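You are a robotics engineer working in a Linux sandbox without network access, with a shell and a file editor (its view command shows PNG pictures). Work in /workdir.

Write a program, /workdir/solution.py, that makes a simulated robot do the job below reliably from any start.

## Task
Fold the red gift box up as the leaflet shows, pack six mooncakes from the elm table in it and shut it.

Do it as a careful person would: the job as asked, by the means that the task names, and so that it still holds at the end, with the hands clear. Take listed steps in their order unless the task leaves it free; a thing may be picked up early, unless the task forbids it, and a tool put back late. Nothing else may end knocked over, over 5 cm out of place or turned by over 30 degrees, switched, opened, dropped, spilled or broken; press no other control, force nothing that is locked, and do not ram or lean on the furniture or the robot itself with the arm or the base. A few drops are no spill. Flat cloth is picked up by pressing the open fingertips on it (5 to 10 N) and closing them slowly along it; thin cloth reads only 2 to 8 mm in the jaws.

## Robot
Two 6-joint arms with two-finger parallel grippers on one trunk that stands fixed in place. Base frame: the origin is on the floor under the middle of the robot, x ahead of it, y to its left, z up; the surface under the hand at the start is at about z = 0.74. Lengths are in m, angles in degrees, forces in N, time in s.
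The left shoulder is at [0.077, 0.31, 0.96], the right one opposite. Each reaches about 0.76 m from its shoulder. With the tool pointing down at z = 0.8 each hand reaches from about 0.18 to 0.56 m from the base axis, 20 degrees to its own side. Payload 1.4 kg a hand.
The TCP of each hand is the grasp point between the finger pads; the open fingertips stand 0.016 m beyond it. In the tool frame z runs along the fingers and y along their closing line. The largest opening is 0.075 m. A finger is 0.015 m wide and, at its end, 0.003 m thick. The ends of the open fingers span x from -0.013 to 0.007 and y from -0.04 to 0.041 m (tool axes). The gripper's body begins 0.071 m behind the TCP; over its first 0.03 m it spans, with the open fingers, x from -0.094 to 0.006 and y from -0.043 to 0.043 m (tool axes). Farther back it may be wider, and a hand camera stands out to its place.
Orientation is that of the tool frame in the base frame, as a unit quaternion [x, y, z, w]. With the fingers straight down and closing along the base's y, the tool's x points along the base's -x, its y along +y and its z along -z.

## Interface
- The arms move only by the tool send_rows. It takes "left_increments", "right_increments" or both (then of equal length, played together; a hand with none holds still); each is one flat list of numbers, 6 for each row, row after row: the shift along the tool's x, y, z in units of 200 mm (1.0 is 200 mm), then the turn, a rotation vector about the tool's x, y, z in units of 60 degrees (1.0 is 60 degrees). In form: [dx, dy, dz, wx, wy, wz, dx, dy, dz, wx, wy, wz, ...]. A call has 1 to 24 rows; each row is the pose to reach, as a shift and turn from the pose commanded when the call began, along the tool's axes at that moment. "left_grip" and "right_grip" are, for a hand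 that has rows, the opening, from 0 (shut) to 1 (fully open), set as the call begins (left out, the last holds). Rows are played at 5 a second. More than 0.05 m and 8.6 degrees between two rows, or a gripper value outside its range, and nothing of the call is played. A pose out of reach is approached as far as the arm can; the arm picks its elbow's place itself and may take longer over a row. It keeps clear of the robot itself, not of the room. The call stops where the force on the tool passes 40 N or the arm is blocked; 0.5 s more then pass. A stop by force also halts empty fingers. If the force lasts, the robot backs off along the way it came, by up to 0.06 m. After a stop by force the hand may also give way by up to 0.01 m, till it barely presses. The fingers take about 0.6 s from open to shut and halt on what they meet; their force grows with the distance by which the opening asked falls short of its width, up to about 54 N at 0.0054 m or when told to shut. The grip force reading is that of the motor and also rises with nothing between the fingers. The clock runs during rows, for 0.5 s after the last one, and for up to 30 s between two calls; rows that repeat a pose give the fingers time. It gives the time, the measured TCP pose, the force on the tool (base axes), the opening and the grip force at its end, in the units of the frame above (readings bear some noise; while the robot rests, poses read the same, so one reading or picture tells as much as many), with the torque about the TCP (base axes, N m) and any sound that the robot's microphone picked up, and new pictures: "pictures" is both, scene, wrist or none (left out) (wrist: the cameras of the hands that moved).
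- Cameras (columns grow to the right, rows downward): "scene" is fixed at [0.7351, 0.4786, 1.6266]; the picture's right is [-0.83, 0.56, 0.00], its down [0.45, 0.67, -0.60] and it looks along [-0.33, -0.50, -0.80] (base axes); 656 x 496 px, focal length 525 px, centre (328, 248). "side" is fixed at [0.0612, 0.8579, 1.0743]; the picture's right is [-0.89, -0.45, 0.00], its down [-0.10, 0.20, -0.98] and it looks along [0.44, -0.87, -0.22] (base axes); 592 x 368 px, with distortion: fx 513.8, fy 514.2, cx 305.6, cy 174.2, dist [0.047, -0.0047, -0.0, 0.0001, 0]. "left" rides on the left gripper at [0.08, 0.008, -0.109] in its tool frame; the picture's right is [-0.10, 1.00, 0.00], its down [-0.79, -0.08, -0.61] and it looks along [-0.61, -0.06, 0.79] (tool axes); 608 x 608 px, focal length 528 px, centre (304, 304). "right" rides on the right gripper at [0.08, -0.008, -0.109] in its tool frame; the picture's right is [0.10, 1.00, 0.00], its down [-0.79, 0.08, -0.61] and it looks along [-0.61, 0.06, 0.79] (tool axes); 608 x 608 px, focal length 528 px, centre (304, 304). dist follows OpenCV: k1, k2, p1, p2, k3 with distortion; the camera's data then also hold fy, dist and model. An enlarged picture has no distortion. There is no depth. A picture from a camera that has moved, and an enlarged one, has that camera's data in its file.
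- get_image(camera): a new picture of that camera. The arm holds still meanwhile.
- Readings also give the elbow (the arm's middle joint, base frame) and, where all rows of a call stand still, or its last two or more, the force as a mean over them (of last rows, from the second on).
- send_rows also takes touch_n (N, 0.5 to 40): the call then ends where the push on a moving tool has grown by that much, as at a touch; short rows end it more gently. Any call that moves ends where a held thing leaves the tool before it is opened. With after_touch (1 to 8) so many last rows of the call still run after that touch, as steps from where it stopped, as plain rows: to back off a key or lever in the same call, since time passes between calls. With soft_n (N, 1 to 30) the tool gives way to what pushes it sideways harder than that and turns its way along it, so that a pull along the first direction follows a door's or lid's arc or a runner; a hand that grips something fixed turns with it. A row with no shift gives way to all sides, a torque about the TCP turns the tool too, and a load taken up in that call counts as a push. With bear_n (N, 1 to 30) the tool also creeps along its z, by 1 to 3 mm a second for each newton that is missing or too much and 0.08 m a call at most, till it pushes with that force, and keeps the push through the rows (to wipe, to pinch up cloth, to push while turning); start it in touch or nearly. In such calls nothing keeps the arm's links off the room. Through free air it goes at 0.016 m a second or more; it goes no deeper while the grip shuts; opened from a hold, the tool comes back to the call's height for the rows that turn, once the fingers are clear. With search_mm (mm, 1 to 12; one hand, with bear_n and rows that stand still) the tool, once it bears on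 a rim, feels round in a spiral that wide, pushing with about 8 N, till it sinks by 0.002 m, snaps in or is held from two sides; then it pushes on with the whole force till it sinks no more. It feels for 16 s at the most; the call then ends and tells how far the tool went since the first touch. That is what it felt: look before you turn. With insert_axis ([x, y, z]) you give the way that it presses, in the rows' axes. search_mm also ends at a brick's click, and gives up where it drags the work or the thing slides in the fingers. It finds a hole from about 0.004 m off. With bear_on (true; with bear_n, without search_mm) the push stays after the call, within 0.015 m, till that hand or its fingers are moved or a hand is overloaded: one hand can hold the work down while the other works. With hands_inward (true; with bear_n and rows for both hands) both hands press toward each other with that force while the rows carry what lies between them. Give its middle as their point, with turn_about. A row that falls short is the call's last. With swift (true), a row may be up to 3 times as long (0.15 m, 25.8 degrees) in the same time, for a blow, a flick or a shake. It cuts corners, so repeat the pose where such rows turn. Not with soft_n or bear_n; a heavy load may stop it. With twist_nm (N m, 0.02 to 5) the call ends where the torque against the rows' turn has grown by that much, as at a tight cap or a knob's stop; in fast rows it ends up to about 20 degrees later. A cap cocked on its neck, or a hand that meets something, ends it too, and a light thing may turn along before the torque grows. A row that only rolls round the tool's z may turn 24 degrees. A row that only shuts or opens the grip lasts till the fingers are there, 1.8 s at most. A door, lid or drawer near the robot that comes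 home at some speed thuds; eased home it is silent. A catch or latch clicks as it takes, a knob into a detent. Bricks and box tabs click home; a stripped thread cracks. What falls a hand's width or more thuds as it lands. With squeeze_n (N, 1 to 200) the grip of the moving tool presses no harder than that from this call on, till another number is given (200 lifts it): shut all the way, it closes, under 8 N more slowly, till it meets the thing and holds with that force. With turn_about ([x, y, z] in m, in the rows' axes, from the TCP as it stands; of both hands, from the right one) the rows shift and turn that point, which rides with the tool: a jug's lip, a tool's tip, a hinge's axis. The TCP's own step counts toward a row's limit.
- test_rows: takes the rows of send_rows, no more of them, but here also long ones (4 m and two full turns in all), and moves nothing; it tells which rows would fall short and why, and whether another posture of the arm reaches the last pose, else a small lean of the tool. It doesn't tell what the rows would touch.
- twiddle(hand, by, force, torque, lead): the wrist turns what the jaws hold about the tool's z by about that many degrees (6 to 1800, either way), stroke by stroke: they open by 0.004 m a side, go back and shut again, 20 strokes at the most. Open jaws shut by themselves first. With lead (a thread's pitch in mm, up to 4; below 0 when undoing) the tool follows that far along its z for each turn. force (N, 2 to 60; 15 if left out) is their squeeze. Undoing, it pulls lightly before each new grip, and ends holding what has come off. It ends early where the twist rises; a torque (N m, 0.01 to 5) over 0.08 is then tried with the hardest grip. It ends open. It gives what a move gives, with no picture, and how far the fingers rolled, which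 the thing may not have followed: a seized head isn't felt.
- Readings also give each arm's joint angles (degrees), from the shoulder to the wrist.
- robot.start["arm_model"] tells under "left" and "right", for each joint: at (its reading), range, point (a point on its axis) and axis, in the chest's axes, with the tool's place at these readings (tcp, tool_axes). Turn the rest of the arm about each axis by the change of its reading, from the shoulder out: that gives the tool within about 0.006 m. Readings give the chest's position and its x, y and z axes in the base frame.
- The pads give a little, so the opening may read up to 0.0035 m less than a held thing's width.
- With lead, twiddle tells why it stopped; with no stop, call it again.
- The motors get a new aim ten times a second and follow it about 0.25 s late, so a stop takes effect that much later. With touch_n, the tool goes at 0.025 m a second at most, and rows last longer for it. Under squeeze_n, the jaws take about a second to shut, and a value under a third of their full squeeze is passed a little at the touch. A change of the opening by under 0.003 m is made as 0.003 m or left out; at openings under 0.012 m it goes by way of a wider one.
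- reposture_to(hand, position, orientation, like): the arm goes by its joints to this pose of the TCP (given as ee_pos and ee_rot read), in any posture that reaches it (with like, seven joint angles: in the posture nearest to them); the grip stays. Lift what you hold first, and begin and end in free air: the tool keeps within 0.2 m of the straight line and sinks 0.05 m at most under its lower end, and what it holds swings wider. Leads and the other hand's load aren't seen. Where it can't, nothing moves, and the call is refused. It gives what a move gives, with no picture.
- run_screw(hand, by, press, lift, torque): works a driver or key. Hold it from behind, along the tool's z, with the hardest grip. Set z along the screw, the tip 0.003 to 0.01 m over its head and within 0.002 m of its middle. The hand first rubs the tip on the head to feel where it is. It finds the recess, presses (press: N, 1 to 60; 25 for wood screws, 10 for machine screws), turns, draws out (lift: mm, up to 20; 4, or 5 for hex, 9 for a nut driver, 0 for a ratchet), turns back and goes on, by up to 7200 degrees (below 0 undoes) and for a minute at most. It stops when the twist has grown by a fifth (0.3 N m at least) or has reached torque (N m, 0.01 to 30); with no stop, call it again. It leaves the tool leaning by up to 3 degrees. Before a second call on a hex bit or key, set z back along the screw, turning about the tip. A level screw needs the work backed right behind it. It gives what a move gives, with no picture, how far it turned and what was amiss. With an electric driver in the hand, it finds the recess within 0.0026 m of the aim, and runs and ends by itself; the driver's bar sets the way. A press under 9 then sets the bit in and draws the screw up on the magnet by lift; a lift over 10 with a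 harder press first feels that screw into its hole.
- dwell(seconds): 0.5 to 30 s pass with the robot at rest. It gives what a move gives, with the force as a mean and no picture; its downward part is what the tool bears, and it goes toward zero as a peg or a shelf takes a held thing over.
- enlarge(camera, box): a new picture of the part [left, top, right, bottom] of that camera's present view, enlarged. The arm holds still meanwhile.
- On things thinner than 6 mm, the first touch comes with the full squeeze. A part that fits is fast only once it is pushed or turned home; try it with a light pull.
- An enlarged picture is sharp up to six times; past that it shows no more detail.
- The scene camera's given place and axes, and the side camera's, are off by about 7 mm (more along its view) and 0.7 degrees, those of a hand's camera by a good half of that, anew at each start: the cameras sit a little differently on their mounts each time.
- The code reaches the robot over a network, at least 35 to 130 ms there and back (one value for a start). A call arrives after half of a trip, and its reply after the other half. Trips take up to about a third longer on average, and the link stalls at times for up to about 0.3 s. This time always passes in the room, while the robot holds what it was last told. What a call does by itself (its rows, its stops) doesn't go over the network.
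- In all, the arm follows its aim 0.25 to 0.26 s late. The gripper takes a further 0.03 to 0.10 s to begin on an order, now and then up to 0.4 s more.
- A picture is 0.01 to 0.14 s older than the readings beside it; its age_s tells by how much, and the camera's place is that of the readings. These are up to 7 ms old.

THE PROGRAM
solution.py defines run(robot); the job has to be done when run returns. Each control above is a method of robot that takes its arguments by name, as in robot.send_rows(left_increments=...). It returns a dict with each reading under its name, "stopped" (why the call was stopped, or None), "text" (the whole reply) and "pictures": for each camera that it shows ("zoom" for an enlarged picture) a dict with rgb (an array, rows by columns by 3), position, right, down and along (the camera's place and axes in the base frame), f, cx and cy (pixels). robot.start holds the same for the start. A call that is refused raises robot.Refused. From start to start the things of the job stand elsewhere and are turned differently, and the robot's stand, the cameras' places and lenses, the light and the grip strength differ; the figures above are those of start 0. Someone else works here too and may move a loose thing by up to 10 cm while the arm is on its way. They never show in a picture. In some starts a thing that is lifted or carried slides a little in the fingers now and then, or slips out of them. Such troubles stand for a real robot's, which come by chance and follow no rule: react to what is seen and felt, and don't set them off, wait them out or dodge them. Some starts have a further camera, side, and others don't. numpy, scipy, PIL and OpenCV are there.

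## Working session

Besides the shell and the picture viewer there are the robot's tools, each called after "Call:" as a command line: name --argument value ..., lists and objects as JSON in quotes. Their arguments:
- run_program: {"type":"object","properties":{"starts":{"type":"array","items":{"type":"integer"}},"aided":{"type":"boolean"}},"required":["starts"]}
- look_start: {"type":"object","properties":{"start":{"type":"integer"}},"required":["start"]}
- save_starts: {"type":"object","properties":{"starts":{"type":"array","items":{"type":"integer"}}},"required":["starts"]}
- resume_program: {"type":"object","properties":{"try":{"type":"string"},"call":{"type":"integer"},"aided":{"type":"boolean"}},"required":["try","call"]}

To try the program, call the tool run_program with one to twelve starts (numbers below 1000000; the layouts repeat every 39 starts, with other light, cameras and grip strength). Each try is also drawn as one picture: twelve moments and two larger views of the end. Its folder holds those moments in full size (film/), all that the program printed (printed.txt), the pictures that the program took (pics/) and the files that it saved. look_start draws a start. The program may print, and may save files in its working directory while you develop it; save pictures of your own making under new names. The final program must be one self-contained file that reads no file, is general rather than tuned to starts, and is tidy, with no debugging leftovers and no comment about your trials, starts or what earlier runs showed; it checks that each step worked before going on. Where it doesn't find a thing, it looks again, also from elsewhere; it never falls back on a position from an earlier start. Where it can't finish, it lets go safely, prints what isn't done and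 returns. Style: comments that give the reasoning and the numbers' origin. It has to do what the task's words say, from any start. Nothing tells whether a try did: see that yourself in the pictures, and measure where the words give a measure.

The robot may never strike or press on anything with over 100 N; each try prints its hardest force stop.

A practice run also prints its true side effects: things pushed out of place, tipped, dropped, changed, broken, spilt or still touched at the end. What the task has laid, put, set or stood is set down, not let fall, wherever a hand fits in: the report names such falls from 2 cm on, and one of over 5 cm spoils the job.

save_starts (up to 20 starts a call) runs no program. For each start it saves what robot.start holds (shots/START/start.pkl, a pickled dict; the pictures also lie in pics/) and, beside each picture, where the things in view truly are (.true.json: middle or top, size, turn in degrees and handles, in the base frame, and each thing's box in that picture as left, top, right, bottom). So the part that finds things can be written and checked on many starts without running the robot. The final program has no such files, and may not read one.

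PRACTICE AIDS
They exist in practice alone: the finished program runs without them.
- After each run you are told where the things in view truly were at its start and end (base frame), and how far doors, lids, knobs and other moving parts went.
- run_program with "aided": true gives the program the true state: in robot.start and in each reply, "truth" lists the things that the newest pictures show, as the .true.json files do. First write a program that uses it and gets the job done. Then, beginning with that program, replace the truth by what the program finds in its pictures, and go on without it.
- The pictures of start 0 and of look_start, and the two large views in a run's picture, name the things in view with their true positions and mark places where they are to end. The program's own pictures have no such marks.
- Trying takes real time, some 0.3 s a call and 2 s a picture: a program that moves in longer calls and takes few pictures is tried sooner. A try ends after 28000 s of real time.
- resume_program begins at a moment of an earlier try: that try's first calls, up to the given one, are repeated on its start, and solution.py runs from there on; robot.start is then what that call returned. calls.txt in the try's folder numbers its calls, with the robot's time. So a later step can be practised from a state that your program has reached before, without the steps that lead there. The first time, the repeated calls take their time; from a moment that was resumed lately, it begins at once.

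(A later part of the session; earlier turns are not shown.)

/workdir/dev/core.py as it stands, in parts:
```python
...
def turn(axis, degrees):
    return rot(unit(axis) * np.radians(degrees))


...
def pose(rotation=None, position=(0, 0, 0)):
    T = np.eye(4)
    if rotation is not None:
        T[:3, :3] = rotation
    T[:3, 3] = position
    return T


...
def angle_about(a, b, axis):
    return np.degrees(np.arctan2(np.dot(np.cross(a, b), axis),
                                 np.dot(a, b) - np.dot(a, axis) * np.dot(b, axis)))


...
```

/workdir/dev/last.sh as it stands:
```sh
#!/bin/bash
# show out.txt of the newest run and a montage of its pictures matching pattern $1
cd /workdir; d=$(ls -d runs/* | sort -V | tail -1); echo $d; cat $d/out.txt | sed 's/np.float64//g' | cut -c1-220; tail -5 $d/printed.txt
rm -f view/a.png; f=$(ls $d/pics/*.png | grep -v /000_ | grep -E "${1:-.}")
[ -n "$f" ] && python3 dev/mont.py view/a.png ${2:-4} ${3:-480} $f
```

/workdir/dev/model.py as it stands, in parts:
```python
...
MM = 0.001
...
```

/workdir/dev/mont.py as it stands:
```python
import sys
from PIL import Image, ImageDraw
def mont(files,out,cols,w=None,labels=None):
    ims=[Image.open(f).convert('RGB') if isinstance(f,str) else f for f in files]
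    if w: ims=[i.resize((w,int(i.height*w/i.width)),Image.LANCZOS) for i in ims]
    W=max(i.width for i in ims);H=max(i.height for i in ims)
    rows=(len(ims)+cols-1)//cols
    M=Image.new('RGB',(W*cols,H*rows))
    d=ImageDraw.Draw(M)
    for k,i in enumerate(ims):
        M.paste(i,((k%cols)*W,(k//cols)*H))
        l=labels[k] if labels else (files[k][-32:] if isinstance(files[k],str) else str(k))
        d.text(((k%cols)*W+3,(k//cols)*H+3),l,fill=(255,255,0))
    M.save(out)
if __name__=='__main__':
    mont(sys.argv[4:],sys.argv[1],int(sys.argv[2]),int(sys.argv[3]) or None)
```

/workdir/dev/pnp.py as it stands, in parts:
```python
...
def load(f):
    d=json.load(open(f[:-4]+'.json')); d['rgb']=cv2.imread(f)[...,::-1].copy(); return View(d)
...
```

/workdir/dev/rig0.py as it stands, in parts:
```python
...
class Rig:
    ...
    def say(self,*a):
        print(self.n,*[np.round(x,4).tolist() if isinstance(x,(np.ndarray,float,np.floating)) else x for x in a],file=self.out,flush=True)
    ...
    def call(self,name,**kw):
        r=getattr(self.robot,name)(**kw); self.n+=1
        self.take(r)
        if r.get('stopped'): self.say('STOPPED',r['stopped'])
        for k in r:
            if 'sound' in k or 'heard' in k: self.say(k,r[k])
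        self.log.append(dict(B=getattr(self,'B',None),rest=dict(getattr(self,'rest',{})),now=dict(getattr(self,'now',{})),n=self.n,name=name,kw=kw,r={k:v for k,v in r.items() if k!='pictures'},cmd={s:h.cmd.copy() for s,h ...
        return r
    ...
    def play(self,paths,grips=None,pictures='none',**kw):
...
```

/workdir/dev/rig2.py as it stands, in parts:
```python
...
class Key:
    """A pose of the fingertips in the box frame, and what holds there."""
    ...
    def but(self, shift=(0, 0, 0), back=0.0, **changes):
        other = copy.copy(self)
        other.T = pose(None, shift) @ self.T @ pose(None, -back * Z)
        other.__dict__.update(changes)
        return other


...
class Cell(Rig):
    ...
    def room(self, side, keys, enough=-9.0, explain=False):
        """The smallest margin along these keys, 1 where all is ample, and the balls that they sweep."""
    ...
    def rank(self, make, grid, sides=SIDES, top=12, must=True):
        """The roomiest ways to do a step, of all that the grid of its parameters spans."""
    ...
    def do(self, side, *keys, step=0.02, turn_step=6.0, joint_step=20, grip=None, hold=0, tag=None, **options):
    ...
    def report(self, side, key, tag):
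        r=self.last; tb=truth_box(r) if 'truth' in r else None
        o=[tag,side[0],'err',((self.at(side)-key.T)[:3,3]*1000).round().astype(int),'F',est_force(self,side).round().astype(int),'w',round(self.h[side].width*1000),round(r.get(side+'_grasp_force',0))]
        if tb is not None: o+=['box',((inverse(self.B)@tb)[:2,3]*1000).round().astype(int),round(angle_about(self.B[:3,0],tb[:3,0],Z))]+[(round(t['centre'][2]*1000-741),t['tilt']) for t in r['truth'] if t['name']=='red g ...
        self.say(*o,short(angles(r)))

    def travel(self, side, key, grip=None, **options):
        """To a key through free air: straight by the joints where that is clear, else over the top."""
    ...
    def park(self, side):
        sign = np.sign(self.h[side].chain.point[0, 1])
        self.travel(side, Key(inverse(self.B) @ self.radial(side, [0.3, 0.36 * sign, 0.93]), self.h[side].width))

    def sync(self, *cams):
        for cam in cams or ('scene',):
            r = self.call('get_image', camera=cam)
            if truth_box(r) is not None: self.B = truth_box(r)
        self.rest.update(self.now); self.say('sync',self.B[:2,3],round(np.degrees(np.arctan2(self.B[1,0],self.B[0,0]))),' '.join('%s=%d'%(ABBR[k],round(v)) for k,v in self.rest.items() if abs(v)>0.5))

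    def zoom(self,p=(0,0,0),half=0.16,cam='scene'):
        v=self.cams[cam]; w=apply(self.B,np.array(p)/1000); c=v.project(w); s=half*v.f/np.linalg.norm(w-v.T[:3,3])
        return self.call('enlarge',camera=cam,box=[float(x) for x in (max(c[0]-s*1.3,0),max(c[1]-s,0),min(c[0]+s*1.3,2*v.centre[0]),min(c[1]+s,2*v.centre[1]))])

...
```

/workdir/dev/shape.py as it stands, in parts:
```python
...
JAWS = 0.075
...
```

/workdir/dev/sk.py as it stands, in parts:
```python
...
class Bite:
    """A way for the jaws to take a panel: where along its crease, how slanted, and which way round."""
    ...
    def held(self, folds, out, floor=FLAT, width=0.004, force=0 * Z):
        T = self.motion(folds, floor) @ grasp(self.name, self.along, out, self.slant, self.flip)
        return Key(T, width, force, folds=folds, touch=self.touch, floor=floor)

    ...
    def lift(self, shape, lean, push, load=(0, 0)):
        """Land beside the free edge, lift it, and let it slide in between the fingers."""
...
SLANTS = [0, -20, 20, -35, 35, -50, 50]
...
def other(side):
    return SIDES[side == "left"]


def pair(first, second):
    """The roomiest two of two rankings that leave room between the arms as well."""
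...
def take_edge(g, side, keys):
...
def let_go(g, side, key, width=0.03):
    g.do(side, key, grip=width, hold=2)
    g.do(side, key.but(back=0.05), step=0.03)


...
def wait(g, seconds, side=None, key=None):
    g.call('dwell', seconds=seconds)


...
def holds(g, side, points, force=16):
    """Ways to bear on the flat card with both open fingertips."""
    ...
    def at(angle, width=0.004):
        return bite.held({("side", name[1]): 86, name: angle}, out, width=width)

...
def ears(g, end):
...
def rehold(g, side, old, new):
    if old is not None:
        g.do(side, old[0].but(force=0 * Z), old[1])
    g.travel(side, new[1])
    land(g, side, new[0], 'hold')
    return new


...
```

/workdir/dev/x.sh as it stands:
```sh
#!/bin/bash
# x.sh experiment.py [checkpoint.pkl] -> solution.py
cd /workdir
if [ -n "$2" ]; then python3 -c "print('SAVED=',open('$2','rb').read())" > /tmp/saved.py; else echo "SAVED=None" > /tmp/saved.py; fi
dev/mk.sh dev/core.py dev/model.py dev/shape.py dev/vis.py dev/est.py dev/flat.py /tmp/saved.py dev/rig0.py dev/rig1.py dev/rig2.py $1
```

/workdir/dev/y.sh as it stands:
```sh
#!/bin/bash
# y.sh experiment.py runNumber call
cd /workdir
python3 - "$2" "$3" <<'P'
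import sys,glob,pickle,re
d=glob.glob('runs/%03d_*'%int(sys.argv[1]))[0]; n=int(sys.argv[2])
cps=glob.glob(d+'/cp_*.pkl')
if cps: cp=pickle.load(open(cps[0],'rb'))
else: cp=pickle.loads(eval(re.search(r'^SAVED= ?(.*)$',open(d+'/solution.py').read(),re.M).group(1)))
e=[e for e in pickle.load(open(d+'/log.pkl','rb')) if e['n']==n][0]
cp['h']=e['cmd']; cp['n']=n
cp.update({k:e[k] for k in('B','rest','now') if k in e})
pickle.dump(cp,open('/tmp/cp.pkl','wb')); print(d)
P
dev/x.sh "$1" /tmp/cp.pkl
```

```bash
cd /workdir
cat > dev/e39.py <<'E'
def front_rim(g, hold):
    stages = ((70, 10, 9, 8), (78, 20, 18, 16), (78, 32, 20, 20), (66, 44, 18, 18), (45, 62, 16, 12), (15, 95, 15, 6), (28, 56, 4, 0))
    def make(lean, *how):
        b = Bite("inner", *how)
        k = b.lift(front_shape, lean, 4.5, (4, 2.5))
        return [k[2], k[-2], k[4]] + [b.held({"front": f, "rim": r, "inner": i}, 0.024, force=-push * Z) for f, r, i, push in stages]
    found = g.rank(make, [[12, 20], [0, -0.018, 0.018], [-30, 30], [1, -1]], ["left"])
    g.say([(round(f[0], 2), f[1], f[2]) for f in found[:4]], g.room(found[0][1], found[0][3], explain=True))
    _, side, how, keys, _ = found[0]
    second = other(side)
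    bite = Bite("inner", *how[1:])
    early = (found[0][0], side, how, keys, g.room(side, keys[:4])[1])
    score, _, near = pair([early], holds(g, second, [(0, 0.02), (0, 0.04)], 22))
    g.say(score, near[:3])
    hold = rehold(g, second, hold, near[3])
    take_edge(g, side, bite.lift(front_shape, how[0], 4.5, (4, 2.5)))
    g.do(side, keys[3], step=0.012, tag='low')
    g.do(second, hold[0].but(force=0 * Z), hold[1])
    g.park(second)
    for key in keys[4:-1]:
        g.do(side, key, step=0.006, turn_step=3, hold=1, tag='over', pictures='wrist')
    wait(g, 9)
    g.do(side, keys[-1], tag='eased')
    let_go(g, side, keys[-1])

def work(g):
    g.sync()
    side, second, hold = ears(g, 'back ear')
    g.do(second, hold[0].but(force=0*Z), hold[1])
    g.park('left')
    g.sync()
    side, second, hold = ears(g, 'front ear')
    g.park('left')
    g.sync()
    front_rim(g, hold)
    g.park('left')
    g.sync()
    g.zoom((0,-60,0),.1)
E
dev/y.sh "dev/sk.py dev/e39.py" 63 60
```

```text
runs/063_start32
```

Call:
resume_program --try "063_start32" --call 60 --aided true

```text
start 32: the program ran to its end; ended at 339 s after 70 calls; force stops 0; side effects: none; picture: runs/069_start32/film.png
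truly, at the start (base frame, m): red gift box middle [0.422, 0.037, 0.741], turned -179.0 degrees; mooncake middle [0.487, -0.297, 0.753], turned -10.0 degrees; red gift box inside top [0.422, 0.035, 0.743], turned -179.0 degrees; mooncake middle [0.638, -0.2, 0.753], turned 44.0 degrees; mooncake middle [0.501, 0.286, 0.753], turned -73.0 degrees; mooncake middle [0.642, 0.145, 0.753], turned 20.0 degrees; mooncake middle [0.407, -0.313, 0.753], turned -39.0 degrees; mooncake middle [0.353, 0.274, 0.753], turned -104.0 degrees; red gift box right lid wing middle [0.317, -0.152, 0.741], turned to 0.0 degrees (shut 90.0, open 0.0); red gift box right back ear middle [0.306, -0.059, 0.741], turned to 0.0 degrees (shut 90.0, open 0.0); red gift box lid middle [0.425, -0.147, 0.741], turned to 0.0 degrees (shut 90.0, open 0.0); red gift box back wall middle [0.423, -0.058, 0.741], turned to -0.0 degrees (shut 90.0, open 0.0); red gift box right side middle [0.305, 0.035, 0.741], turned to 0.0 degrees (shut 90.0, open 0.0); red gift box lid flap middle [0.426, -0.233, 0.741], turned to 0.0 degrees (shut 90.0, open 0.0); green lead middle [0.393, 0.445, 0.742]; wide green plug middle [0.372, 0.559, 0.744], turned -107.0 degrees
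truly, at the end (base frame, m): red gift box middle [0.432, 0.048, 0.742], turned -170.0 degrees; mooncake middle [0.487, -0.297, 0.753], turned -10.0 degrees; red gift box inside top [0.432, 0.046, 0.743], turned -170.0 degrees; mooncake middle [0.646, -0.211, 0.753], turned 39.0 degrees; mooncake middle [0.501, 0.286, 0.753], turned -73.0 degrees; mooncake middle [0.642, 0.145, 0.753], turned 20.0 degrees; mooncake middle [0.407, -0.313, 0.753], turned -39.0 degrees; mooncake middle [0.353, 0.274, 0.753], turned -104.0 degrees; green lead middle [0.393, 0.445, 0.742]; red gift box inner wall middle [0.412, 0.16, 0.784], turned to 2.8 degrees (shut 90.0, open 0.0); yellow lead middle [0.473, 0.445, 0.742]; red gift box wall top middle [0.412, 0.158, 0.761], turned to 59.9 degrees (shut 90.0, open 0.0); red gift box right lid wing middle [0.359, -0.155, 0.742], turned to 0.1 degrees (shut 90.0, open 0.0); red gift box lid flap middle [0.479, -0.217, 0.742], turned to 0.2 degrees (shut 90.0, open 0.0); red gift box right front ear middle [0.344, 0.11, 0.766], turned to 75.9 degrees (shut 90.0, open 0.0); red gift box front wall middle [0.416, 0.139, 0.75], turned to 23.0 degrees (shut 90.0, open 0.0)
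truly, parts that move: red gift box right lid wing turns from 90 (shut) to 0 (open) degrees: 0 at the start, 0 to 0.1 on the way, 0.1 at the end; red gift box right back ear turns from 90 (shut) to 0 (open) degrees: 0 at the start, -4.6 to 129.6 on the way, 76.2 at the end; red gift box lid turns from 90 (shut) to 0 (open) degrees: 0 at the start, 0 to 2.1 on the way, 0 at the end; red gift box back wall turns from 90 (shut) to 0 (open) degrees: -0 at the start, -2.7 to 1.1 on the way, 0 at the end; red gift box right side turns from 90 (shut) to 0 (open) degrees: 0 at the start, 0 to 85.7 on the way, 79.5 at the end; red gift box lid flap turns from 90 (shut) to 0 (open) degrees: 0 at the start, 0 to 0.2 on the way, 0.2 at the end; red gift box left side turns from 90 (shut) to 0 (open) degrees: 90.9 at the start, 81.3 to 90.9 on the way, 81.3 at the end; red gift box left front ear turns from 90 (shut) to 0 (open) degrees: -12 at the start, -12 to 130.5 on the way, 76.7 at the end
```

```bash
cd /workdir; dev/last.sh zoom 1 900
```

```text
runs/069_start32
61 sync [0.421, 0.051] -172 rbe=-5 lid=2 rs=85 rfe=-3 lfe=-12 ls=88 llw=1 lbe=-12
61 (1.2, 'left', [(0, -0.135), 0, 30, 0])
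63 hold l err [-1, 1, -2] F [0, 0, -15] w 60 0 box [0, 0] 0 (1, 0) lfe=-12 ls=87 rfe=-3 rs=85
63 0.6844 (0.91, 'right', [0, 1, 18]) ((1.28), ('joints', 0))
66 pinch r err [1, -1, 4] F [-1, -1, -3] w 2 60 box [1, 0] 0 (1, 1) bw=-1 lfe=-12 rbe=18 rs=86
67 turned r err [1, -4, 5] F [0, 0, -2] w 2 60 box [1, 0] 0 (1, 0) lfe=-12 rbe=130 rfe=-3 rs=83
71 off r err [2, 2, -1] F [0, 0, 1] w 22 0 box [1, 0] 0 (0, 0) lfe=-12 rbe=76 rfe=-3 rs=85
71 0.3825 (0.8200000000000001, 'right', [36, 1, 18]) ((1.11), ('joints', 4))
74 pinch r err [-4, 3, 1] F [0, 0, 0] w 2 60 box [-8, 0] 2 (1, 0) lbe=20 lfe=-12 llw=1 rfe=-3
75 turned r err [0, -11, 5] F [0, 1, -1] w 2 60 box [-8, 1] 2 (0, 0) lbe=129 lfe=-12 ls=85 rfe=-3
79 off r err [1, -1, -1] F [0, 0, 1] w 22 0 box [-8, 1] 2 (1, 0) lbe=76 lfe=-12 rbe=76 rfe=-3
82 sync [0.429, 0.051] -170 rbe=76 rs=85 rfe=-3 lfe=-12 ls=85 llw=1 lbe=76
82 (1.2, 'right', [(0, 0.19), 0, -30, 0])
84 hold r err [0, 1, -1] F [0, 0, -16] w 60 0 box [0, 0] 0 (1, 0) lbe=76 llw=1 ls=85 rbe=76
84 0.83 (0.83, 'left', [0, -1, 34]) ((1.28), ('joints', 1))
87 pinch l err [5, -2, 4] F [-1, 1, -4] w 2 60 box [2, 0] 0 (2, 1) bw=1 rfe=34 rs=86
88 turned l err [2, 1, 2] F [0, 0, -1] w 2 60 box [2, 0] 0 (1, 1) bw=-3 fw=1 llw=1 lid=2 rfe=129 rs=84
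92 off l err [1, -3, -1] F [0, 0, 0] w 22 0 box [2, 0] 0 (1, 0) fw=1 llw=1 rfe=76 rs=85
92 0.97 (0.97, 'left', [12, -1, 0]) ((1.69), ('joints', 0))
95 pinch l err [2, -1, 3] F [-1, 0, -1] w 2 60 box [1, 0] 0 (1, 0) bw=-1 fw=1 llw=1 ls=85 lid=1
96 turned l err [2, -3, 4] F [-1, 0, -1] w 2 60 box [1, 0] 0 (1, 0) fw=1 lfe=130 llw=1 ls=86
100 off l err [1, -2, -3] F [0, 0, 1] w 22 0 box [1, 0] 0 (1, 0) fw=1 lfe=77 llw=1 ls=87
102 sync [0.428, 0.051] -170 rbe=76 rs=85 rfe=76 fw=1 lfe=77 ls=87 llw=1 lbe=76
102 [((1.12), 'left', [12, 0.018, 30, -1]), ((1.12), 'left', [20, 0.018, 30, -1]), ((1.11), 'left', [12, 0, 30, -1]), ((1.11), 'left', [20, 0, 30, -1])] ((1.24), ('joints', 2))
102 0.4578 (1.2, 'right', [(0, 0.04), 30, 60, 0])
105 hold r err [2, 4, -1] F [0, 0, -23] w 60 0 box [0, 0] 0 (0, 0) fw=1 lbe=76 lfe=77 ls=87 rbe=76 rfe=76 rs=85
107 landed l err [-1, 2, -1] F [0, 1, -5] w 69 0 box [0, 0] 0 (0, 0) fw=1 lbe=76 lfe=77 ls=87 rbe=76 rfe=76
108 touch l err [0, 1, -1] F [0, 5, -4] w 70 2 box [0, 0] 0 (0, 0) lbe=76 lfe=77 ls=87 rbe=76 rfe=76
109 lift l err [0, 2, -1] F [0, 4, 1] w 60 2 box [0, 1] 0 (0, 0) fw=8 iw=4 lbe=76 lfe=77 ls=87 rbe=76 rfe=76 wt=4
110 lift l err [-2, 5, 3] F [0, 4, 0] w 60 2 box [0, 1] 0 (0, 0) fw=13 iw=6 lbe=76 lfe=77 ls=87 rbe=76 rfe=76 wt=8
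111 lift l err [-2, 6, 2] F [0, 4, 1] w 46 2 box [0, 1] 0 (0, 0) fw=16 iw=8 lbe=76 lfe=77 ls=87 rbe=76 rfe=76 wt=10
112 lift l err [-2, 14, 5] F [0, 4, 0] w 30 1 box [0, 1] 0 (0, 0) fw=44 iw=10 lbe=76 lfe=80 ls=84 rbe=76 rfe=78 wt=11
113 lift l err [5, 5, -6] F [1, 2, 1] w 19 1 box [0, 1] 0 (0, 0) fw=60 iw=8 lbe=76 lfe=83 ls=82 rbe=76 rfe=82 wt=9
114 lift l err [4, 6, -1] F [-1, 3, -3] w 19 1 box [0, 1] 0 (0, 0) fw=62 iw=7 lbe=76 lfe=83 ls=81 rbe=76 rfe=82 wt=8
115 pinch l err [4, 2, -2] F [-1, 2, -1] w 2 61 box [0, 1] 0 (0, 0) fw=67 iw=5 lbe=76 lfe=84 ls=81 rbe=76 rfe=84 wt=6
116 low l err [5, -4, -13] F [3, -1, -1] w 2 60 box [0, 1] 0 (0, 0) fw=66 iw=12 lbe=76 lfe=84 ls=81 rbe=76 rfe=83 wt=11
119 over l err [10, -9, -25] F [3, 2, -7] w 2 60 box [-1, 18] 3 (1, 0) fw=39 iw=14 lbe=76 lfe=77 ls=81 rbe=76 rfe=76 rs=80 wt=64
120 over l err [12, 9, -47] F [2, 1, -7] w 2 60 box [-3, 48] 5 (15, 11) fw=11 iw=11 lbe=76 lfe=78 ls=81 rbe=76 rfe=78 rs=80 wt=112
121 over l err [11, 14, -45] F [2, 1, -5] w 2 60 box [-1, 46] 4 (14, 11) fw=10 iw=10 lbe=76 lfe=77 ls=81 rbe=76 rfe=76 rs=80 wt=112
122 over l err [10, 16, -30] F [1, -1, -3] w 2 60 box [4, 38] 1 (1, 0) fw=10 iw=9 lbe=76 lfe=77 ls=81 rbe=76 rfe=76 rs=80 wt=100
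123 over l err [6, 12, -12] F [-1, -2, -3] w 2 60 box [3, 23] 0 (1, 1) fw=9 iw=9 lbe=76 lfe=77 ls=81 rbe=76 rfe=76 rs=80 wt=103
125 eased l err [1, 0, -2] F [0, 0, 1] w 2 60 box [-3, 4] 0 (8, 2) fw=23 iw=3 lbe=76 lfe=77 ls=81 rbe=76 rfe=76 rs=80 wt=60
129 sync [0.432, 0.048] -170 rbe=76 rs=80 rfe=76 fw=23 wt=60 iw=3 lfe=77 ls=81 llw=1 lbe=76
130 real 382 cpu 10
130 checkpoint end call 130
```

```bash
cd /workdir
cat > dev/e40.py <<'E'
def work(g):
    g.sync()
    def make(slant, flip):
        R = Bite("front", 0, slant, flip).held({"front": 90}, 0).T[:3, :3]
        stand = 0.004 * abs(np.sin(np.radians(slant)))
        def key(outer, across, force, folds):
            outer, across = np.array([0, *outer]) * MM, np.array([0, *across]) * MM
            T = pose(turn(X, angle_about(Y, across, X)) @ R, outer + across / 2 + stand * Z)
            return Key(T, np.linalg.norm(across), (0, *force), folds=dict(zip(("front", "rim", "inner"), folds)), touch=("inner", "rim", "front"))
        rest = [g.rest[name] for name in ("front", "rim", "inner")]
        A=(27,36)
        return [key((-162, 65), A, (0, 0), rest), key((-162, 11), A, (0, 0), rest),
            key((-140, 11), A, (0, 0), rest), key((-120, 17), A, (1, 0), (36, 68, 4)),
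            key((-97, 21), A, (2, 0), (50, 70, 4)), key((-85, 24), A, (5, 0), (70, 65, 4)),
            key((-76, 26), A, (6, 0), (90, 60, 3)), key((-76, 26), (36, 27), (3, -2), (90, 75, 4)),
            key((-76, 25), (38, 17), (2, -6), (90, 92, 8)), key((-76, 23), (37, 10), (1, -12), (90, 95, 25)),
            key((-76, 19), (34, 5), (1, -12), (90, 95, 40)), key((-76, 15), (26, 1), (0, -8), (90, 92, 62)),
            key((-76, 12), (18, 0), (0, -6), (90, 80, 88)), key((-75.4, 11), (11, 0), (0, -6), (90, 90, 90))]
    found = g.rank(make, [SLANTS[:5], [1, -1]], ["left"])
    g.say([(round(f[0], 2), f[1], f[2]) for f in found[:4]], g.room(found[0][1], found[0][3], explain=True))
    score, way, floor = pair(found, holds(g, "right", [(0, 0.03), (0, 0.05)], 22))
    g.say(score, way[:3], floor[:3])
    _, side, how, keys, _ = way
    g.travel(side, keys[0])
    hold = rehold(g, "right", None, floor[3])
    g.do(side, keys[1], tag='beside')
    for i,key in enumerate(keys[2:],2):
        if i>6: g.do(side, key, step=0.006, turn_step=3, tag='move')
        g.do(side, key, grip=key.width, step=0.006, turn_step=3, tag='roof %d'%i, pictures='wrist', hold=2)
        if i==8:
            g.do('right', hold[0].but(force=0 * Z), hold[1]); g.park('right')
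    centre = keys[-1]
    g.do(side, centre, grip=0, squeeze_n=200, hold=4, tag='squeezed', pictures='wrist')
    g.do(side, centre.but(force=0 * Z), step=0.006, tag='eased')
    g.do(side, centre.but(force=0 * Z), grip=0.04, hold=3, tag='open')
    g.do(side, centre.but(back=0.07, force=0 * Z), tag='up', pictures='wrist')
    g.park('left'); g.sync(); g.zoom((0,-60,0),.1)
E
dev/y.sh "dev/sk.py dev/e40.py" 69 129
```

```text
runs/069_start32
```

Call:
resume_program --try "069_start32" --call 129 --aided true

```text
start 32: the program ran to its end; ended at 398 s after 36 calls; force stops 0; side effects: cake box front is still touched; cake box roll is still touched; cake box inner is still touched; picture: runs/070_start32/film.png
truly, at the start (base frame, m): red gift box middle [0.422, 0.037, 0.741], turned -179.0 degrees; mooncake middle [0.487, -0.297, 0.753], turned -10.0 degrees; red gift box inside top [0.422, 0.035, 0.743], turned -179.0 degrees; mooncake middle [0.638, -0.2, 0.753], turned 44.0 degrees; mooncake middle [0.501, 0.286, 0.753], turned -73.0 degrees; mooncake middle [0.642, 0.145, 0.753], turned 20.0 degrees; mooncake middle [0.407, -0.313, 0.753], turned -39.0 degrees; mooncake middle [0.353, 0.274, 0.753], turned -104.0 degrees; red gift box right lid wing middle [0.317, -0.152, 0.741], turned to 0.0 degrees (shut 90.0, open 0.0); red gift box right back ear middle [0.306, -0.059, 0.741], turned to 0.0 degrees (shut 90.0, open 0.0); red gift box lid middle [0.425, -0.147, 0.741], turned to 0.0 degrees (shut 90.0, open 0.0); red gift box back wall middle [0.423, -0.058, 0.741], turned to -0.0 degrees (shut 90.0, open 0.0); red gift box right side middle [0.305, 0.035, 0.741], turned to 0.0 degrees (shut 90.0, open 0.0); red gift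 box lid flap middle [0.426, -0.233, 0.741], turned to 0.0 degrees (shut 90.0, open 0.0); green lead middle [0.393, 0.445, 0.742]; wide green plug middle [0.372, 0.559, 0.744], turned -107.0 degrees
truly, at the end (base frame, m): red gift box middle [0.329, 0.299, 0.882], turned -163.0 degrees; mooncake middle [0.487, -0.297, 0.753], turned -10.0 degrees; red gift box inside top [0.329, 0.297, 0.883], turned -163.0 degrees; mooncake middle [0.646, -0.211, 0.753], turned 39.0 degrees; mooncake middle [0.501, 0.286, 0.753], turned -73.0 degrees; mooncake middle [0.642, 0.145, 0.753], turned 20.0 degrees; mooncake middle [0.407, -0.313, 0.753], turned -39.0 degrees; mooncake middle [0.353, 0.274, 0.753], turned -104.0 degrees; red gift box front wall middle [0.304, 0.368, 0.937], turned to 37.4 degrees (shut 90.0, open 0.0); red gift box inner wall middle [0.307, 0.355, 0.966], turned to 65.5 degrees (shut 90.0, open 0.0); red gift box wall top middle [0.301, 0.375, 0.959], turned to 36.8 degrees (shut 90.0, open 0.0); red gift box left front ear middle [0.379, 0.371, 0.941], turned to 82.1 degrees (shut 90.0, open 0.0); red gift box right front ear middle [0.24, 0.329, 0.935], turned to 79.2 degrees (shut 90.0, open 0.0); red gift box left side middle [0.424, 0.318, 0.906], turned to 87.3 degrees (shut 90.0, open 0.0); red gift box right side middle [0.237, 0.26, 0.895], turned to 85.0 degrees (shut 90.0, open 0.0); red gift box left back ear middle [0.424, 0.247, 0.868], turned to 75.4 degrees (shut 90.0, open 0.0)
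truly, parts that move: red gift box right lid wing turns from 90 (shut) to 0 (open) degrees: 0 at the start, 0 to 0.1 on the way, 0.1 at the end; red gift box right back ear turns from 90 (shut) to 0 (open) degrees: 0 at the start, -4.6 to 129.6 on the way, 76.2 at the end; red gift box lid turns from 90 (shut) to 0 (open) degrees: 0 at the start, 0 to 2.1 on the way, 0 at the end; red gift box back wall turns from 90 (shut) to 0 (open) degrees: -0 at the start, -2.7 to 1.1 on the way, 0.1 at the end; red gift box right side turns from 90 (shut) to 0 (open) degrees: 0 at the start, 0 to 91.9 on the way, 85 at the end; red gift box lid flap turns from 90 (shut) to 0 (open) degrees: 0 at the start, 0 to 0.2 on the way, 0.2 at the end; red gift box left side turns from 90 (shut) to 0 (open) degrees: 90.9 at the start, 81.3 to 91.9 on the way, 87.3 at the end; red gift box left front ear turns from 90 (shut) to 0 (open) degrees: -12 at the start, -12 to 130.5 on the way, 82.1 at the end
```

```bash
cd /workdir; dev/last.sh "left|zoom" 5 330
```

```text
runs/070_start32
130 sync [0.432, 0.048] -170 rbe=76 rs=80 rfe=76 fw=23 wt=60 iw=3 lfe=77 ls=81 llw=1 lbe=76
130 [((0.38), 'left', [0, -1]), ((0.06), 'left', [20, -1]), ((-0.22), 'left', [35, -1]), ((-0.57), 'left', [-20, -1])] ((0.34), ('things', 1))
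130 0.3781 ((0.37811860734308944), 'left', [0, -1]) ((0.710515161515184), 'right', [(0, 0.05), 30, 60, 180])
133 hold r err [4, 3, -5] F [0, 0, -21] w 60 0 box [0, -1] 0 (0, 0) fw=23 iw=3 lbe=76 ls=81 rbe=76 rs=80 wt=60
134 beside l err [-1, -2, 0] F [0, 1, 0] w 45 0 box [0, -1] 0 (0, 0) fw=23 iw=3 lbe=76 lfe=77 ls=81 rbe=76 wt=60
135 roof 2 l err [0, -2, 0] F [0, 1, -1] w 45 0 box [0, -1] 0 (0, 0) fw=28 iw=3 lbe=76 lfe=77 rbe=76 rfe=76 wt=60
136 roof 3 l err [0, -1, -1] F [0, 1, 0] w 45 0 box [0, -1] 0 (0, 0) fw=43 iw=3 lbe=76 lfe=77 rbe=76 rfe=76 wt=75
137 roof 4 l err [-1, 1, 2] F [0, 2, -1] w 45 0 box [0, -1] 0 (0, 0) fw=52 iw=5 lbe=76 lfe=79 rbe=76 rfe=78 wt=86
138 roof 5 l err [-1, -2, 0] F [0, 6, -1] w 45 2 box [0, -1] 0 (0, 0) fw=63 iw=5 lbe=76 lfe=83 rbe=76 rfe=82 wt=80
139 roof 6 l err [-1, -3, 0] F [0, 8, -1] w 45 2 box [0, -1] 0 (0, 0) fw=82 iw=3 lbe=76 lfe=90 rbe=76 rfe=92 wt=62
140 move l err [-1, 0, 1] F [0, 3, -2] w 45 0 box [0, 0] 0 (0, 0) fw=92 iw=7 lbe=76 lfe=105 rbe=76 rfe=108 wt=64
141 roof 7 l err [-1, 0, 1] F [0, 3, -2] w 45 0 box [0, 0] 0 (0, 0) fw=92 iw=6 lbe=76 lfe=105 rbe=76 rfe=108 wt=65
142 move l err [-1, -2, 5] F [0, 4, -9] w 45 0 box [0, 0] 0 (0, 0) fw=92 iw=14 lbe=76 lfe=106 rbe=76 rfe=109 wt=67
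143 roof 8 l err [-1, 0, 4] F [0, 3, -8] w 42 0 box [0, 0] 0 (0, 0) fw=91 iw=12 lbe=76 lfe=105 rbe=76 rfe=108 wt=73
146 move l err [0, -1, -8] F [0, 0, -8] w 42 1 box [0, 0] 0 (0, 0) fw=91 iw=19 lbe=76 lfe=96 ls=92 rfe=96 rs=92 wt=97
147 roof 9 l err [0, -1, -8] F [0, 0, -8] w 39 4 box [0, 0] 0 (0, 0) fw=91 iw=20 lbe=76 lfe=95 ls=92 rfe=95 rs=92 wt=98
148 STOPPED stopped in row 2 (left hand): the held thing left the tool; the commanded pose is now the measured one
149 move l err [0, -2, -17] F [1, -1, -4] w 38 2 box [-1, -1] 0 (1, 0) fw=90 iw=35 lbe=76 lfe=91 ls=92 rfe=91 rs=92 wt=99
150 roof 10 l err [2, -5, -20] F [0, 0, -3] w 34 4 box [1, -3] 0 (2, 1) fw=90 iw=42 lbe=76 lfe=90 ls=92 rfe=90 rs=92 wt=99
151 move l err [3, -2, -14] F [0, -1, -2] w 34 3 box [1, -3] 0 (0, 0) fw=90 iw=43 lbe=76 lfe=90 ls=92 rfe=90 rs=92 wt=98
152 STOPPED stopped in row 2 (left hand): the held thing left the tool; the commanded pose is now the measured one
153 roof 11 l err [2, -3, -13] F [0, -1, -2] w 25 6 box [1, 0] 0 (0, 0) fw=89 iw=58 lbe=76 lfe=90 ls=92 rfe=90 rs=92 wt=98
154 move l err [3, 1, -10] F [0, -1, -2] w 25 8 box [1, -1] 0 (1, 0) fw=89 iw=58 lbe=76 lfe=90 ls=92 rfe=90 rs=92 wt=98
155 STOPPED stopped in row 3 (left hand): the held thing left the tool; the commanded pose is now the measured one
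156 roof 12 l err [1, 0, -9] F [0, -1, -2] w 18 0 box [0, 6] 0 (1, 0) fw=89 iw=106 lbe=76 lfe=90 ls=91 rfe=90 rs=91 wt=70
157 move l err [0, 2, -8] F [0, -1, -2] w 18 0 box [0, 6] 0 (1, 0) fw=89 iw=106 lbe=76 lfe=90 ls=91 rfe=90 rs=91 wt=70
158 roof 13 l err [1, 2, -8] F [0, -1, -2] w 12 5 box [0, 5] 0 (0, 0) fw=90 iw=106 lbe=76 lfe=90 ls=91 rfe=90 rs=91 wt=70
159 squeezed l err [1, 1, -8] F [0, 0, -3] w 8 60 box [0, 4] 0 (1, 0) fw=90 iw=112 lbe=75 lfe=90 ls=91 rfe=90 rs=90 wt=68
160 eased l err [2, -1, -5] F [0, 0, 2] w 8 60 box [2, 3] 0 (3, 1) fw=90 iw=112 lbe=75 lfe=90 ls=91 rfe=90 rs=90 wt=68
161 open l err [2, -2, -3] F [0, 0, 1] w 40 5 box [0, 10] 1 (1, 0) fw=54 iw=73 lbe=75 lfe=85 ls=88 rfe=84 rs=85 wt=43
162 up l err [1, -1, -5] F [0, 0, 2] w 41 6 box [-2, 8] 1 (54, 11) fw=45 iw=71 lbe=75 lfe=84 ls=87 rfe=81 rs=85 wt=44
164 sync [0.329, 0.299] -163 rbe=76 rs=85 rfe=79 fw=37 wt=37 iw=66 lfe=82 ls=87 llw=1 lbe=75
165 real 162 cpu 4
165 checkpoint end call 165
```

```bash
cd /workdir; cat > dev/tabz.py <<'E'
import sys,pickle,glob,numpy as np
for run in sys.argv[1:]:
    d=glob.glob('runs/%03d_*'%int(run))[0]; now={}
    for e in pickle.load(open(d+'/log.pkl','rb')):
        r=e['r']; T={t['name'][13:]:t for t in r.get('truth',[]) if t['name'].startswith('red gift')}
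        now.update({k:t['now'] for k,t in T.items() if 'now' in t})
        if 'inner wall' not in T: continue
        f,w,i=[now.get(k,0) for k in('front wall','wall top','inner wall')]
        p=np.array([-74.1,1.35]); a=0
        for ang,L in((f,41.1),(w,6.7),(i,43)):
            a+=np.radians(ang); u=np.array([-np.cos(a),np.sin(a)]); p=p+L*u
        if f>80: print(run,e['n'],r['time'],f,w,i,'tip',p.round(2),'low',round(p[1]-1.35*abs(u[0]),2),'w',r['left_width'],r['left_grasp_force'],[ (k,v) for k,v in r.items() if 'sound' in k], 'click' in r['text'])
E
python3 dev/tabz.py 70 65 66 | cut -c1-150; python3 - <<'E'
import pickle,glob
e=pickle.load(open(glob.glob('/workdir/runs/070_*')[0]+'/log.pkl','rb'))
x=[k for k in e if k['n']==159][0]['r']
print(x['text'][:1500]); print([k for k in x]); print([t for t in x['truth'] if 'inner' in t['name'] or 'inside' in t['name']])
E
```

```text
70 139 360.1 81.8 62.3 3.3 tip [-38.31  69.13] low 67.99 w 0.0454 2.1 [] False
70 140 362.1 92.1 64.1 7.0 tip [-25.3   57.55] low 56.26 w 0.0449 0.0 [] False
70 141 363.3 92.0 64.6 6.4 tip [-25.4   57.66] low 56.37 w 0.0451 0.2 [] False
70 142 365.1 92.0 66.8 13.5 tip [-23.81  50.61] low 49.27 w 0.0449 0.0 [] False
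70 143 366.2 91.3 72.8 11.7 tip [-23.84  47.42] low 46.08 w 0.042 0.1 [] False
70 144 368.9 91.3 75.7 9.6 tip [-23.71  46.5 ] low 45.15 w 0.042 0.0 [] False
70 145 372.2 91.1 80.2 8.4 tip [-23.69  43.68] low 42.33 w 0.042 0.1 [] False
70 146 373.8 90.9 97.4 19.2 tip [-28.68  21.62] low 20.43 w 0.0421 0.6 [] False
70 147 374.9 90.7 98.0 20.5 tip [-29.44  20.46] low 19.28 w 0.0388 4.5 [] False
70 148 376.5 90.6 98.7 33.7 tip [-35.61  12.04] low 11.05 w 0.0388 4.2 [] False
70 149 377.9 90.5 98.9 35.1 tip [-36.46  11.22] low 10.25 w 0.0385 2.3 [] False
70 150 379.3 90.0 98.7 42.4 tip [-40.47   7.97] low 7.12 w 0.0342 4.4 [] False
70 151 380.3 89.8 98.5 42.6 tip [-40.49   8.11] low 7.26 w 0.0339 3.2 [] False
70 152 381.0 89.3 98.0 57.7 tip [-49.78   2.62] low 2.05 w 0.0252 7.4 [] False
70 153 382.4 88.7 98.2 58.0 tip [-50.14   2.7 ] low 2.12 w 0.0249 5.7 [] False
70 154 383.3 88.7 98.2 58.1 tip [-50.21   2.66] low 2.09 w 0.0251 7.5 [] False
70 155 384.5 89.5 70.6 105.9 tip [-65.16   1.83] low 1.74 w 0.0176 0.1 [] False
70 156 385.9 89.4 70.4 106.0 tip [-65.09   1.88] low 1.78 w 0.0176 0.0 [] False
70 157 386.7 89.4 70.4 106.0 tip [-65.09   1.88] low 1.78 w 0.0176 0.3 [] False
70 158 388.1 89.5 70.3 106.2 tip [-65.17   1.87] low 1.77 w 0.0115 5.2 [] False
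70 159 389.9 90.2 67.9 112.1 tip [-67.89   1.95] low 1.94 w 0.0083 60.1 [] False
70 160 391.1 90.1 68.0 112.1 tip [-67.96   1.95] low 1.94 w 0.0083 59.8 [] False
65 136 366.6 90.8 8.9 97.1 tip [-31.23  36.62] low 35.33 w 0.0333 0.5 [] False
65 137 367.8 90.0 7.9 101.6 tip [-32.65  34.73] low 33.46 w 0.0312 5.2 [] False
65 138 369.8 90.8 11.5 103.5 tip [-33.39  30.28] low 29.06 w 0.0305 1.0 [] False
65 139 371.0 90.8 11.5 104.3 tip [-33.65  29.74] low 28.53 w 0.0305 1.1 [] False
65 140 372.8 90.8 15.0 108.3 tip [-36.1   24.79] low 23.67 w 0.0307 1.9 [] False
65 141 374.0 90.2 14.5 112.6 tip [-38.05  22.87] low 21.8 w 0.0293 10.0 [] False
65 142 375.2 90.7 15.8 114.5 tip [-39.24  20.66] low 19.64 w 0.0284 4.4 [] False
65 143 376.5 90.0 17.1 118.6 tip [-42.1   18.08] low 17.14 w 0.0252 13.2 [] False
65 144 377.8 90.0 17.7 119.7 tip [-42.96  17.18] low 16.27 w 0.0246 6.1 [] False
65 145 379.6 90.3 23.1 124.5 tip [-48.37  12.17] low 11.45 w 0.0197 9.7 [] False
65 146 381.0 89.7 26.7 122.4 tip [-49.06  11.67] low 10.97 w 0.0192 1.4 [] False
65 147 383.4 90.5 32.8 124.8 tip [-54.02   8.15] low 7.65 w 0.0197 5.3 [] False
65 148 385.1 90.7 46.5 125.3 tip [-63.07   4.37] low 4.19 w 0.0132 20.8 [] False
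65 149 386.7 90.7 56.8 122.3 tip [-67.8    3.05] low 3.04 w 0.0083 55.1 [] False
65 150 389.3 90.7 57.6 121.6 tip [-67.82   2.97] low 2.97 w 0.0083 54.7 [] False
65 151 391.9 90.7 57.8 121.4 tip [-67.81   2.95] low 2.95 w 0.0083 55.2 [] False
66 152 393.9 90.7 58.1 121.1 tip [-67.79   2.92] low 2.92 w 0.0085 25.5 [] False
66 153 397.5 90.6 59.0 120.3 tip [-67.82   2.84] low 2.84 w 0.0085 25.6 [] False
66 154 400.5 90.6 59.8 119.6 tip [-67.84   2.76] low 2.76 w 0.0085 25.7 [] False
66 155 403.3 90.6 60.4 119.0 tip [-67.81   2.7 ] low 2.7 w 0.0085 25.9 [] False
66 156 406.1 90.6 60.2 119.2 tip [-67.82   2.72] low 2.72 w 0.009 14.0 [] False
66 157 409.7 90.6 60.3 119.1 tip [-67.82   2.71] low 2.71 w 0.009 13.8 [] False
66 158 412.7 90.6 60.4 119.0 tip [-67.81   2.7 ] low 2.7 w 0.009 14.3 [] False
66 159 415.5 90.6 60.4 119.0 tip [-67.81   2.7 ] low 2.7 w 0.009 14.1 [] False
66 160 420.9 90.6 60.3 119.1 tip [-67.82   2.71] low 2.71 w 0.009 14.9 [] False
66 161 421.6 90.6 60.3 119.1 tip [-67.82   2.71] low 2.71 w 0.009 14.3 [] False
66 162 423.2 87.9 48.5 106.0 tip [-50.83   8.94] low 8.31 w 0.03 1.1 [] False
time: 389.9
left_ee_pos: [0.4213, 0.1111, 0.7602]
left_ee_rot: [-0.071, 0.997, -0.004, 0.006]
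left_ft_force: [-1.2, 0.0, 1.5]
left_mean force: [-0.67, 0.36, 1.66]
left_wrist_torque: [-0.09, -0.16, 0.03]
left_width: 0.0083
left_grasp_force: 60.1
left_joint angles: [24.3, 50.3, 0.0, 83.9, 45.0, 90.0, 32.3]
left_elbow: [0.2631, 0.2082, 1.1288]
right_ee_pos: [0.3014, -0.3592, 0.9399]
right_ee_rot: [0.132, 0.991, -0.005, -0.001]
right_ft_force: [0.5, 0.1, -0.7]
right_mean force: [0.05, -0.15, -0.02]
right_wrist_torque: [-0.01, 0.03, -0.03]
right_width: 0.0601
right_grasp_force: 0.1
right_joint angles: [-13.7, 5.3, 0.0, 108.3, 66.5, 90.6, 1.6]
right_elbow: [0.103, -0.31, 1.2229]
left joints allow a turn about the tool's z of: [150.0, -80.0]
chest position: [0.0, -0.0002, 0.96]
chest axes: [[1.0, 0.0, 0.0], [0.0, 1.0, 0.0], [0.0, 0.0, 1.0]]
['stopped', 'text', 'time', 'left_ee_pos', 'left_ee_rot', 'left_ft_force', 'left_mean force', 'left_wrist_torque', 'left_width', 'left_grasp_force', 'left_joint angles', 'left_elbow', 'right_ee_pos', 'right_ee_rot', 'right_ft_force', 'right_mean force', 'right_wrist_torque', 'right_width', 'right_grasp_force', 'right_joint angles', 'right_elbow', "left joints allow a turn about the tool's z of", 'chest position', 'chest axes', 'truth']
[{'name': 'red gift box inside', 'top': [0.433, 0.042, 0.743], 'size': [0.166, 0.111], 'yaw': -170.0}, {'name': 'red gift box inner wall', 'centre': [0.42, 0.11, 0.765], 'handles': [[0.42, 0.11, 0.753]], 'moves': 'turns', 'axis': [0.98, 0.18, 0.0], 'pivot': [0.42, 0.11, 0.785], 'now': 112.1, 'shut_open': [90.0, 0.0]}]
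```

View /workdir/view/a.png

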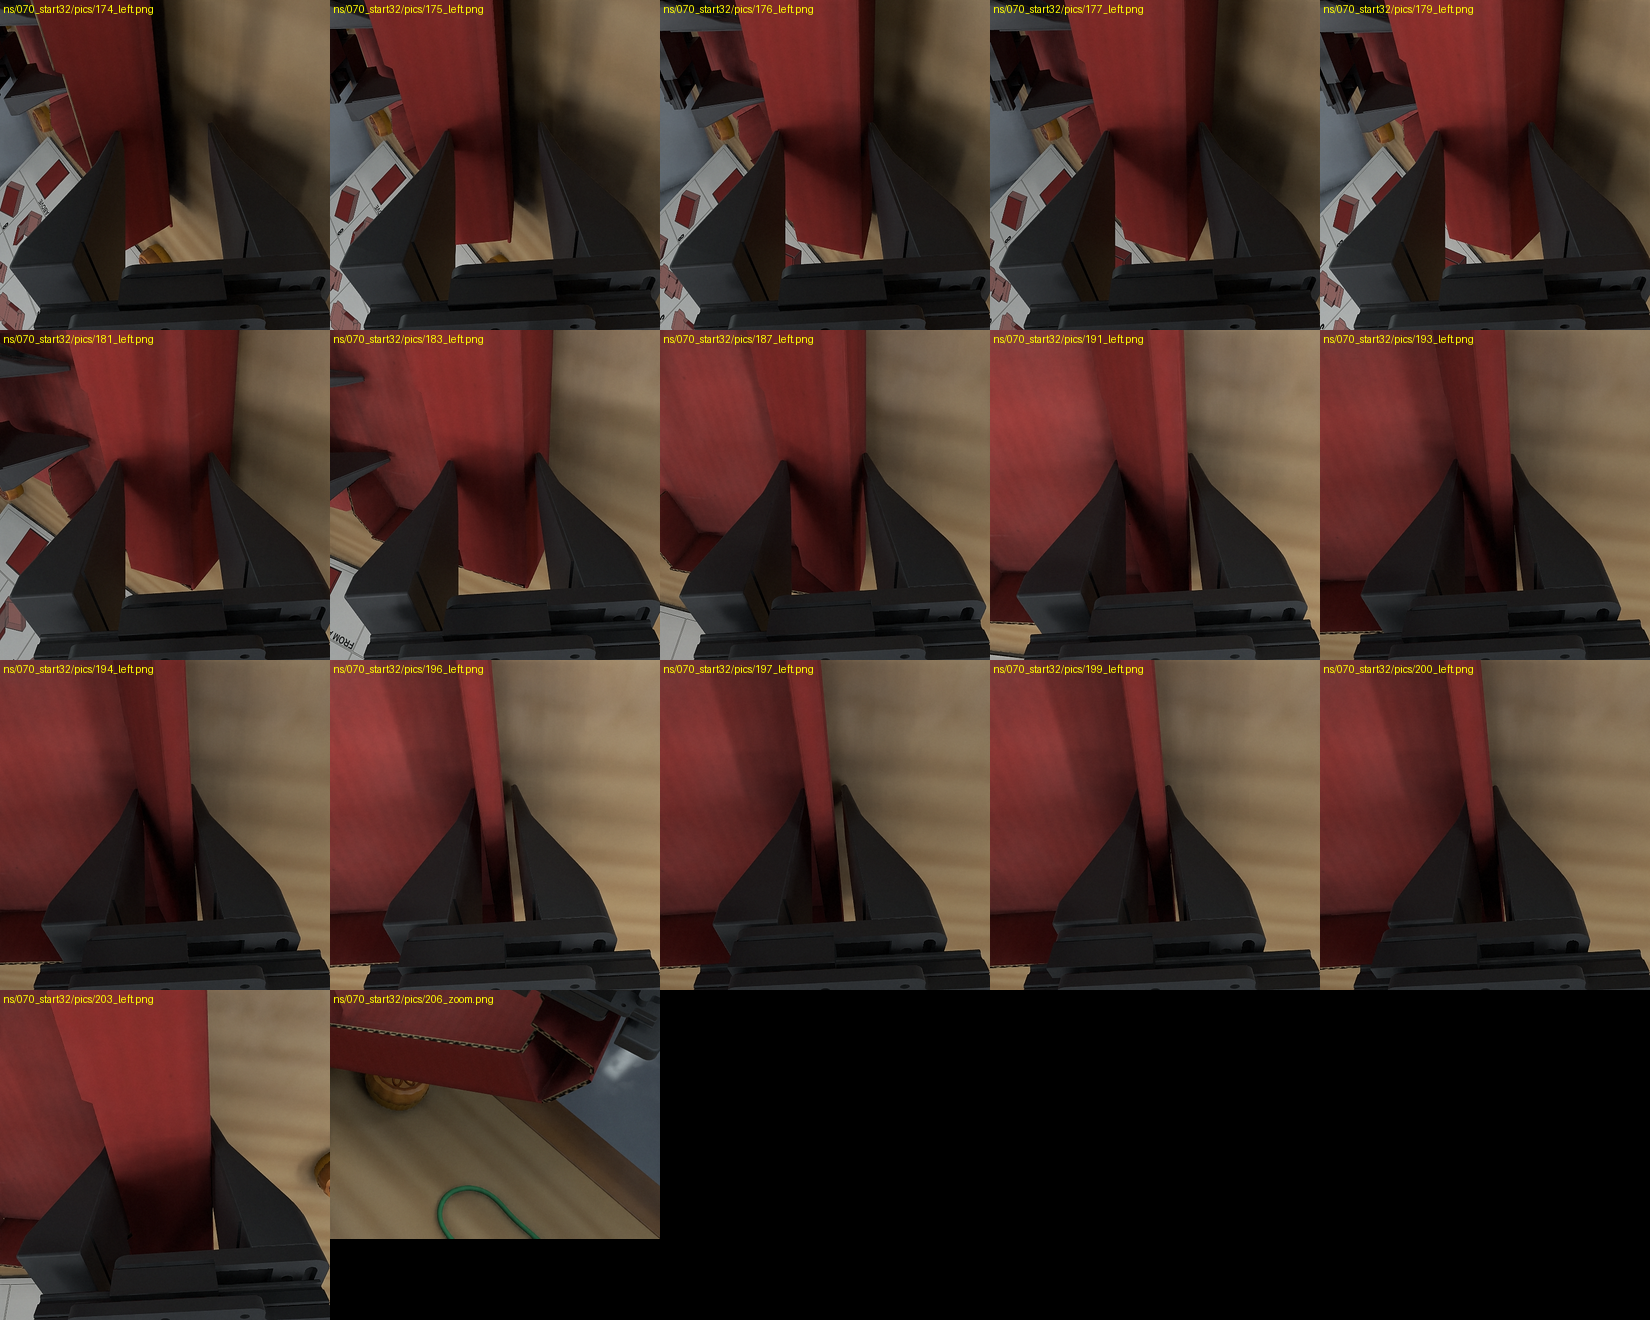

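```bash
cd /workdir
cat > dev/e41.py <<'E'
def work(g):
    h=g.h['left']
    def grip(w,n,rows,tag):
        g.play({'left':[h.cmd]*rows},{'left':w/JAWS},squeeze_n=n); g.report('left',Key(g.at('left')),tag)
    for n in (7,10,14,20):
        grip(0,n,10,'squeeze %d'%n)
    grip(0,6,10,'less')
    grip(.014,200,10,'open')
    grip(.03,200,10,'open')
    g.call('get_image',camera='left')
E
dev/y.sh "dev/sk.py dev/e41.py" 70 157
```

```text
runs/070_start32
```

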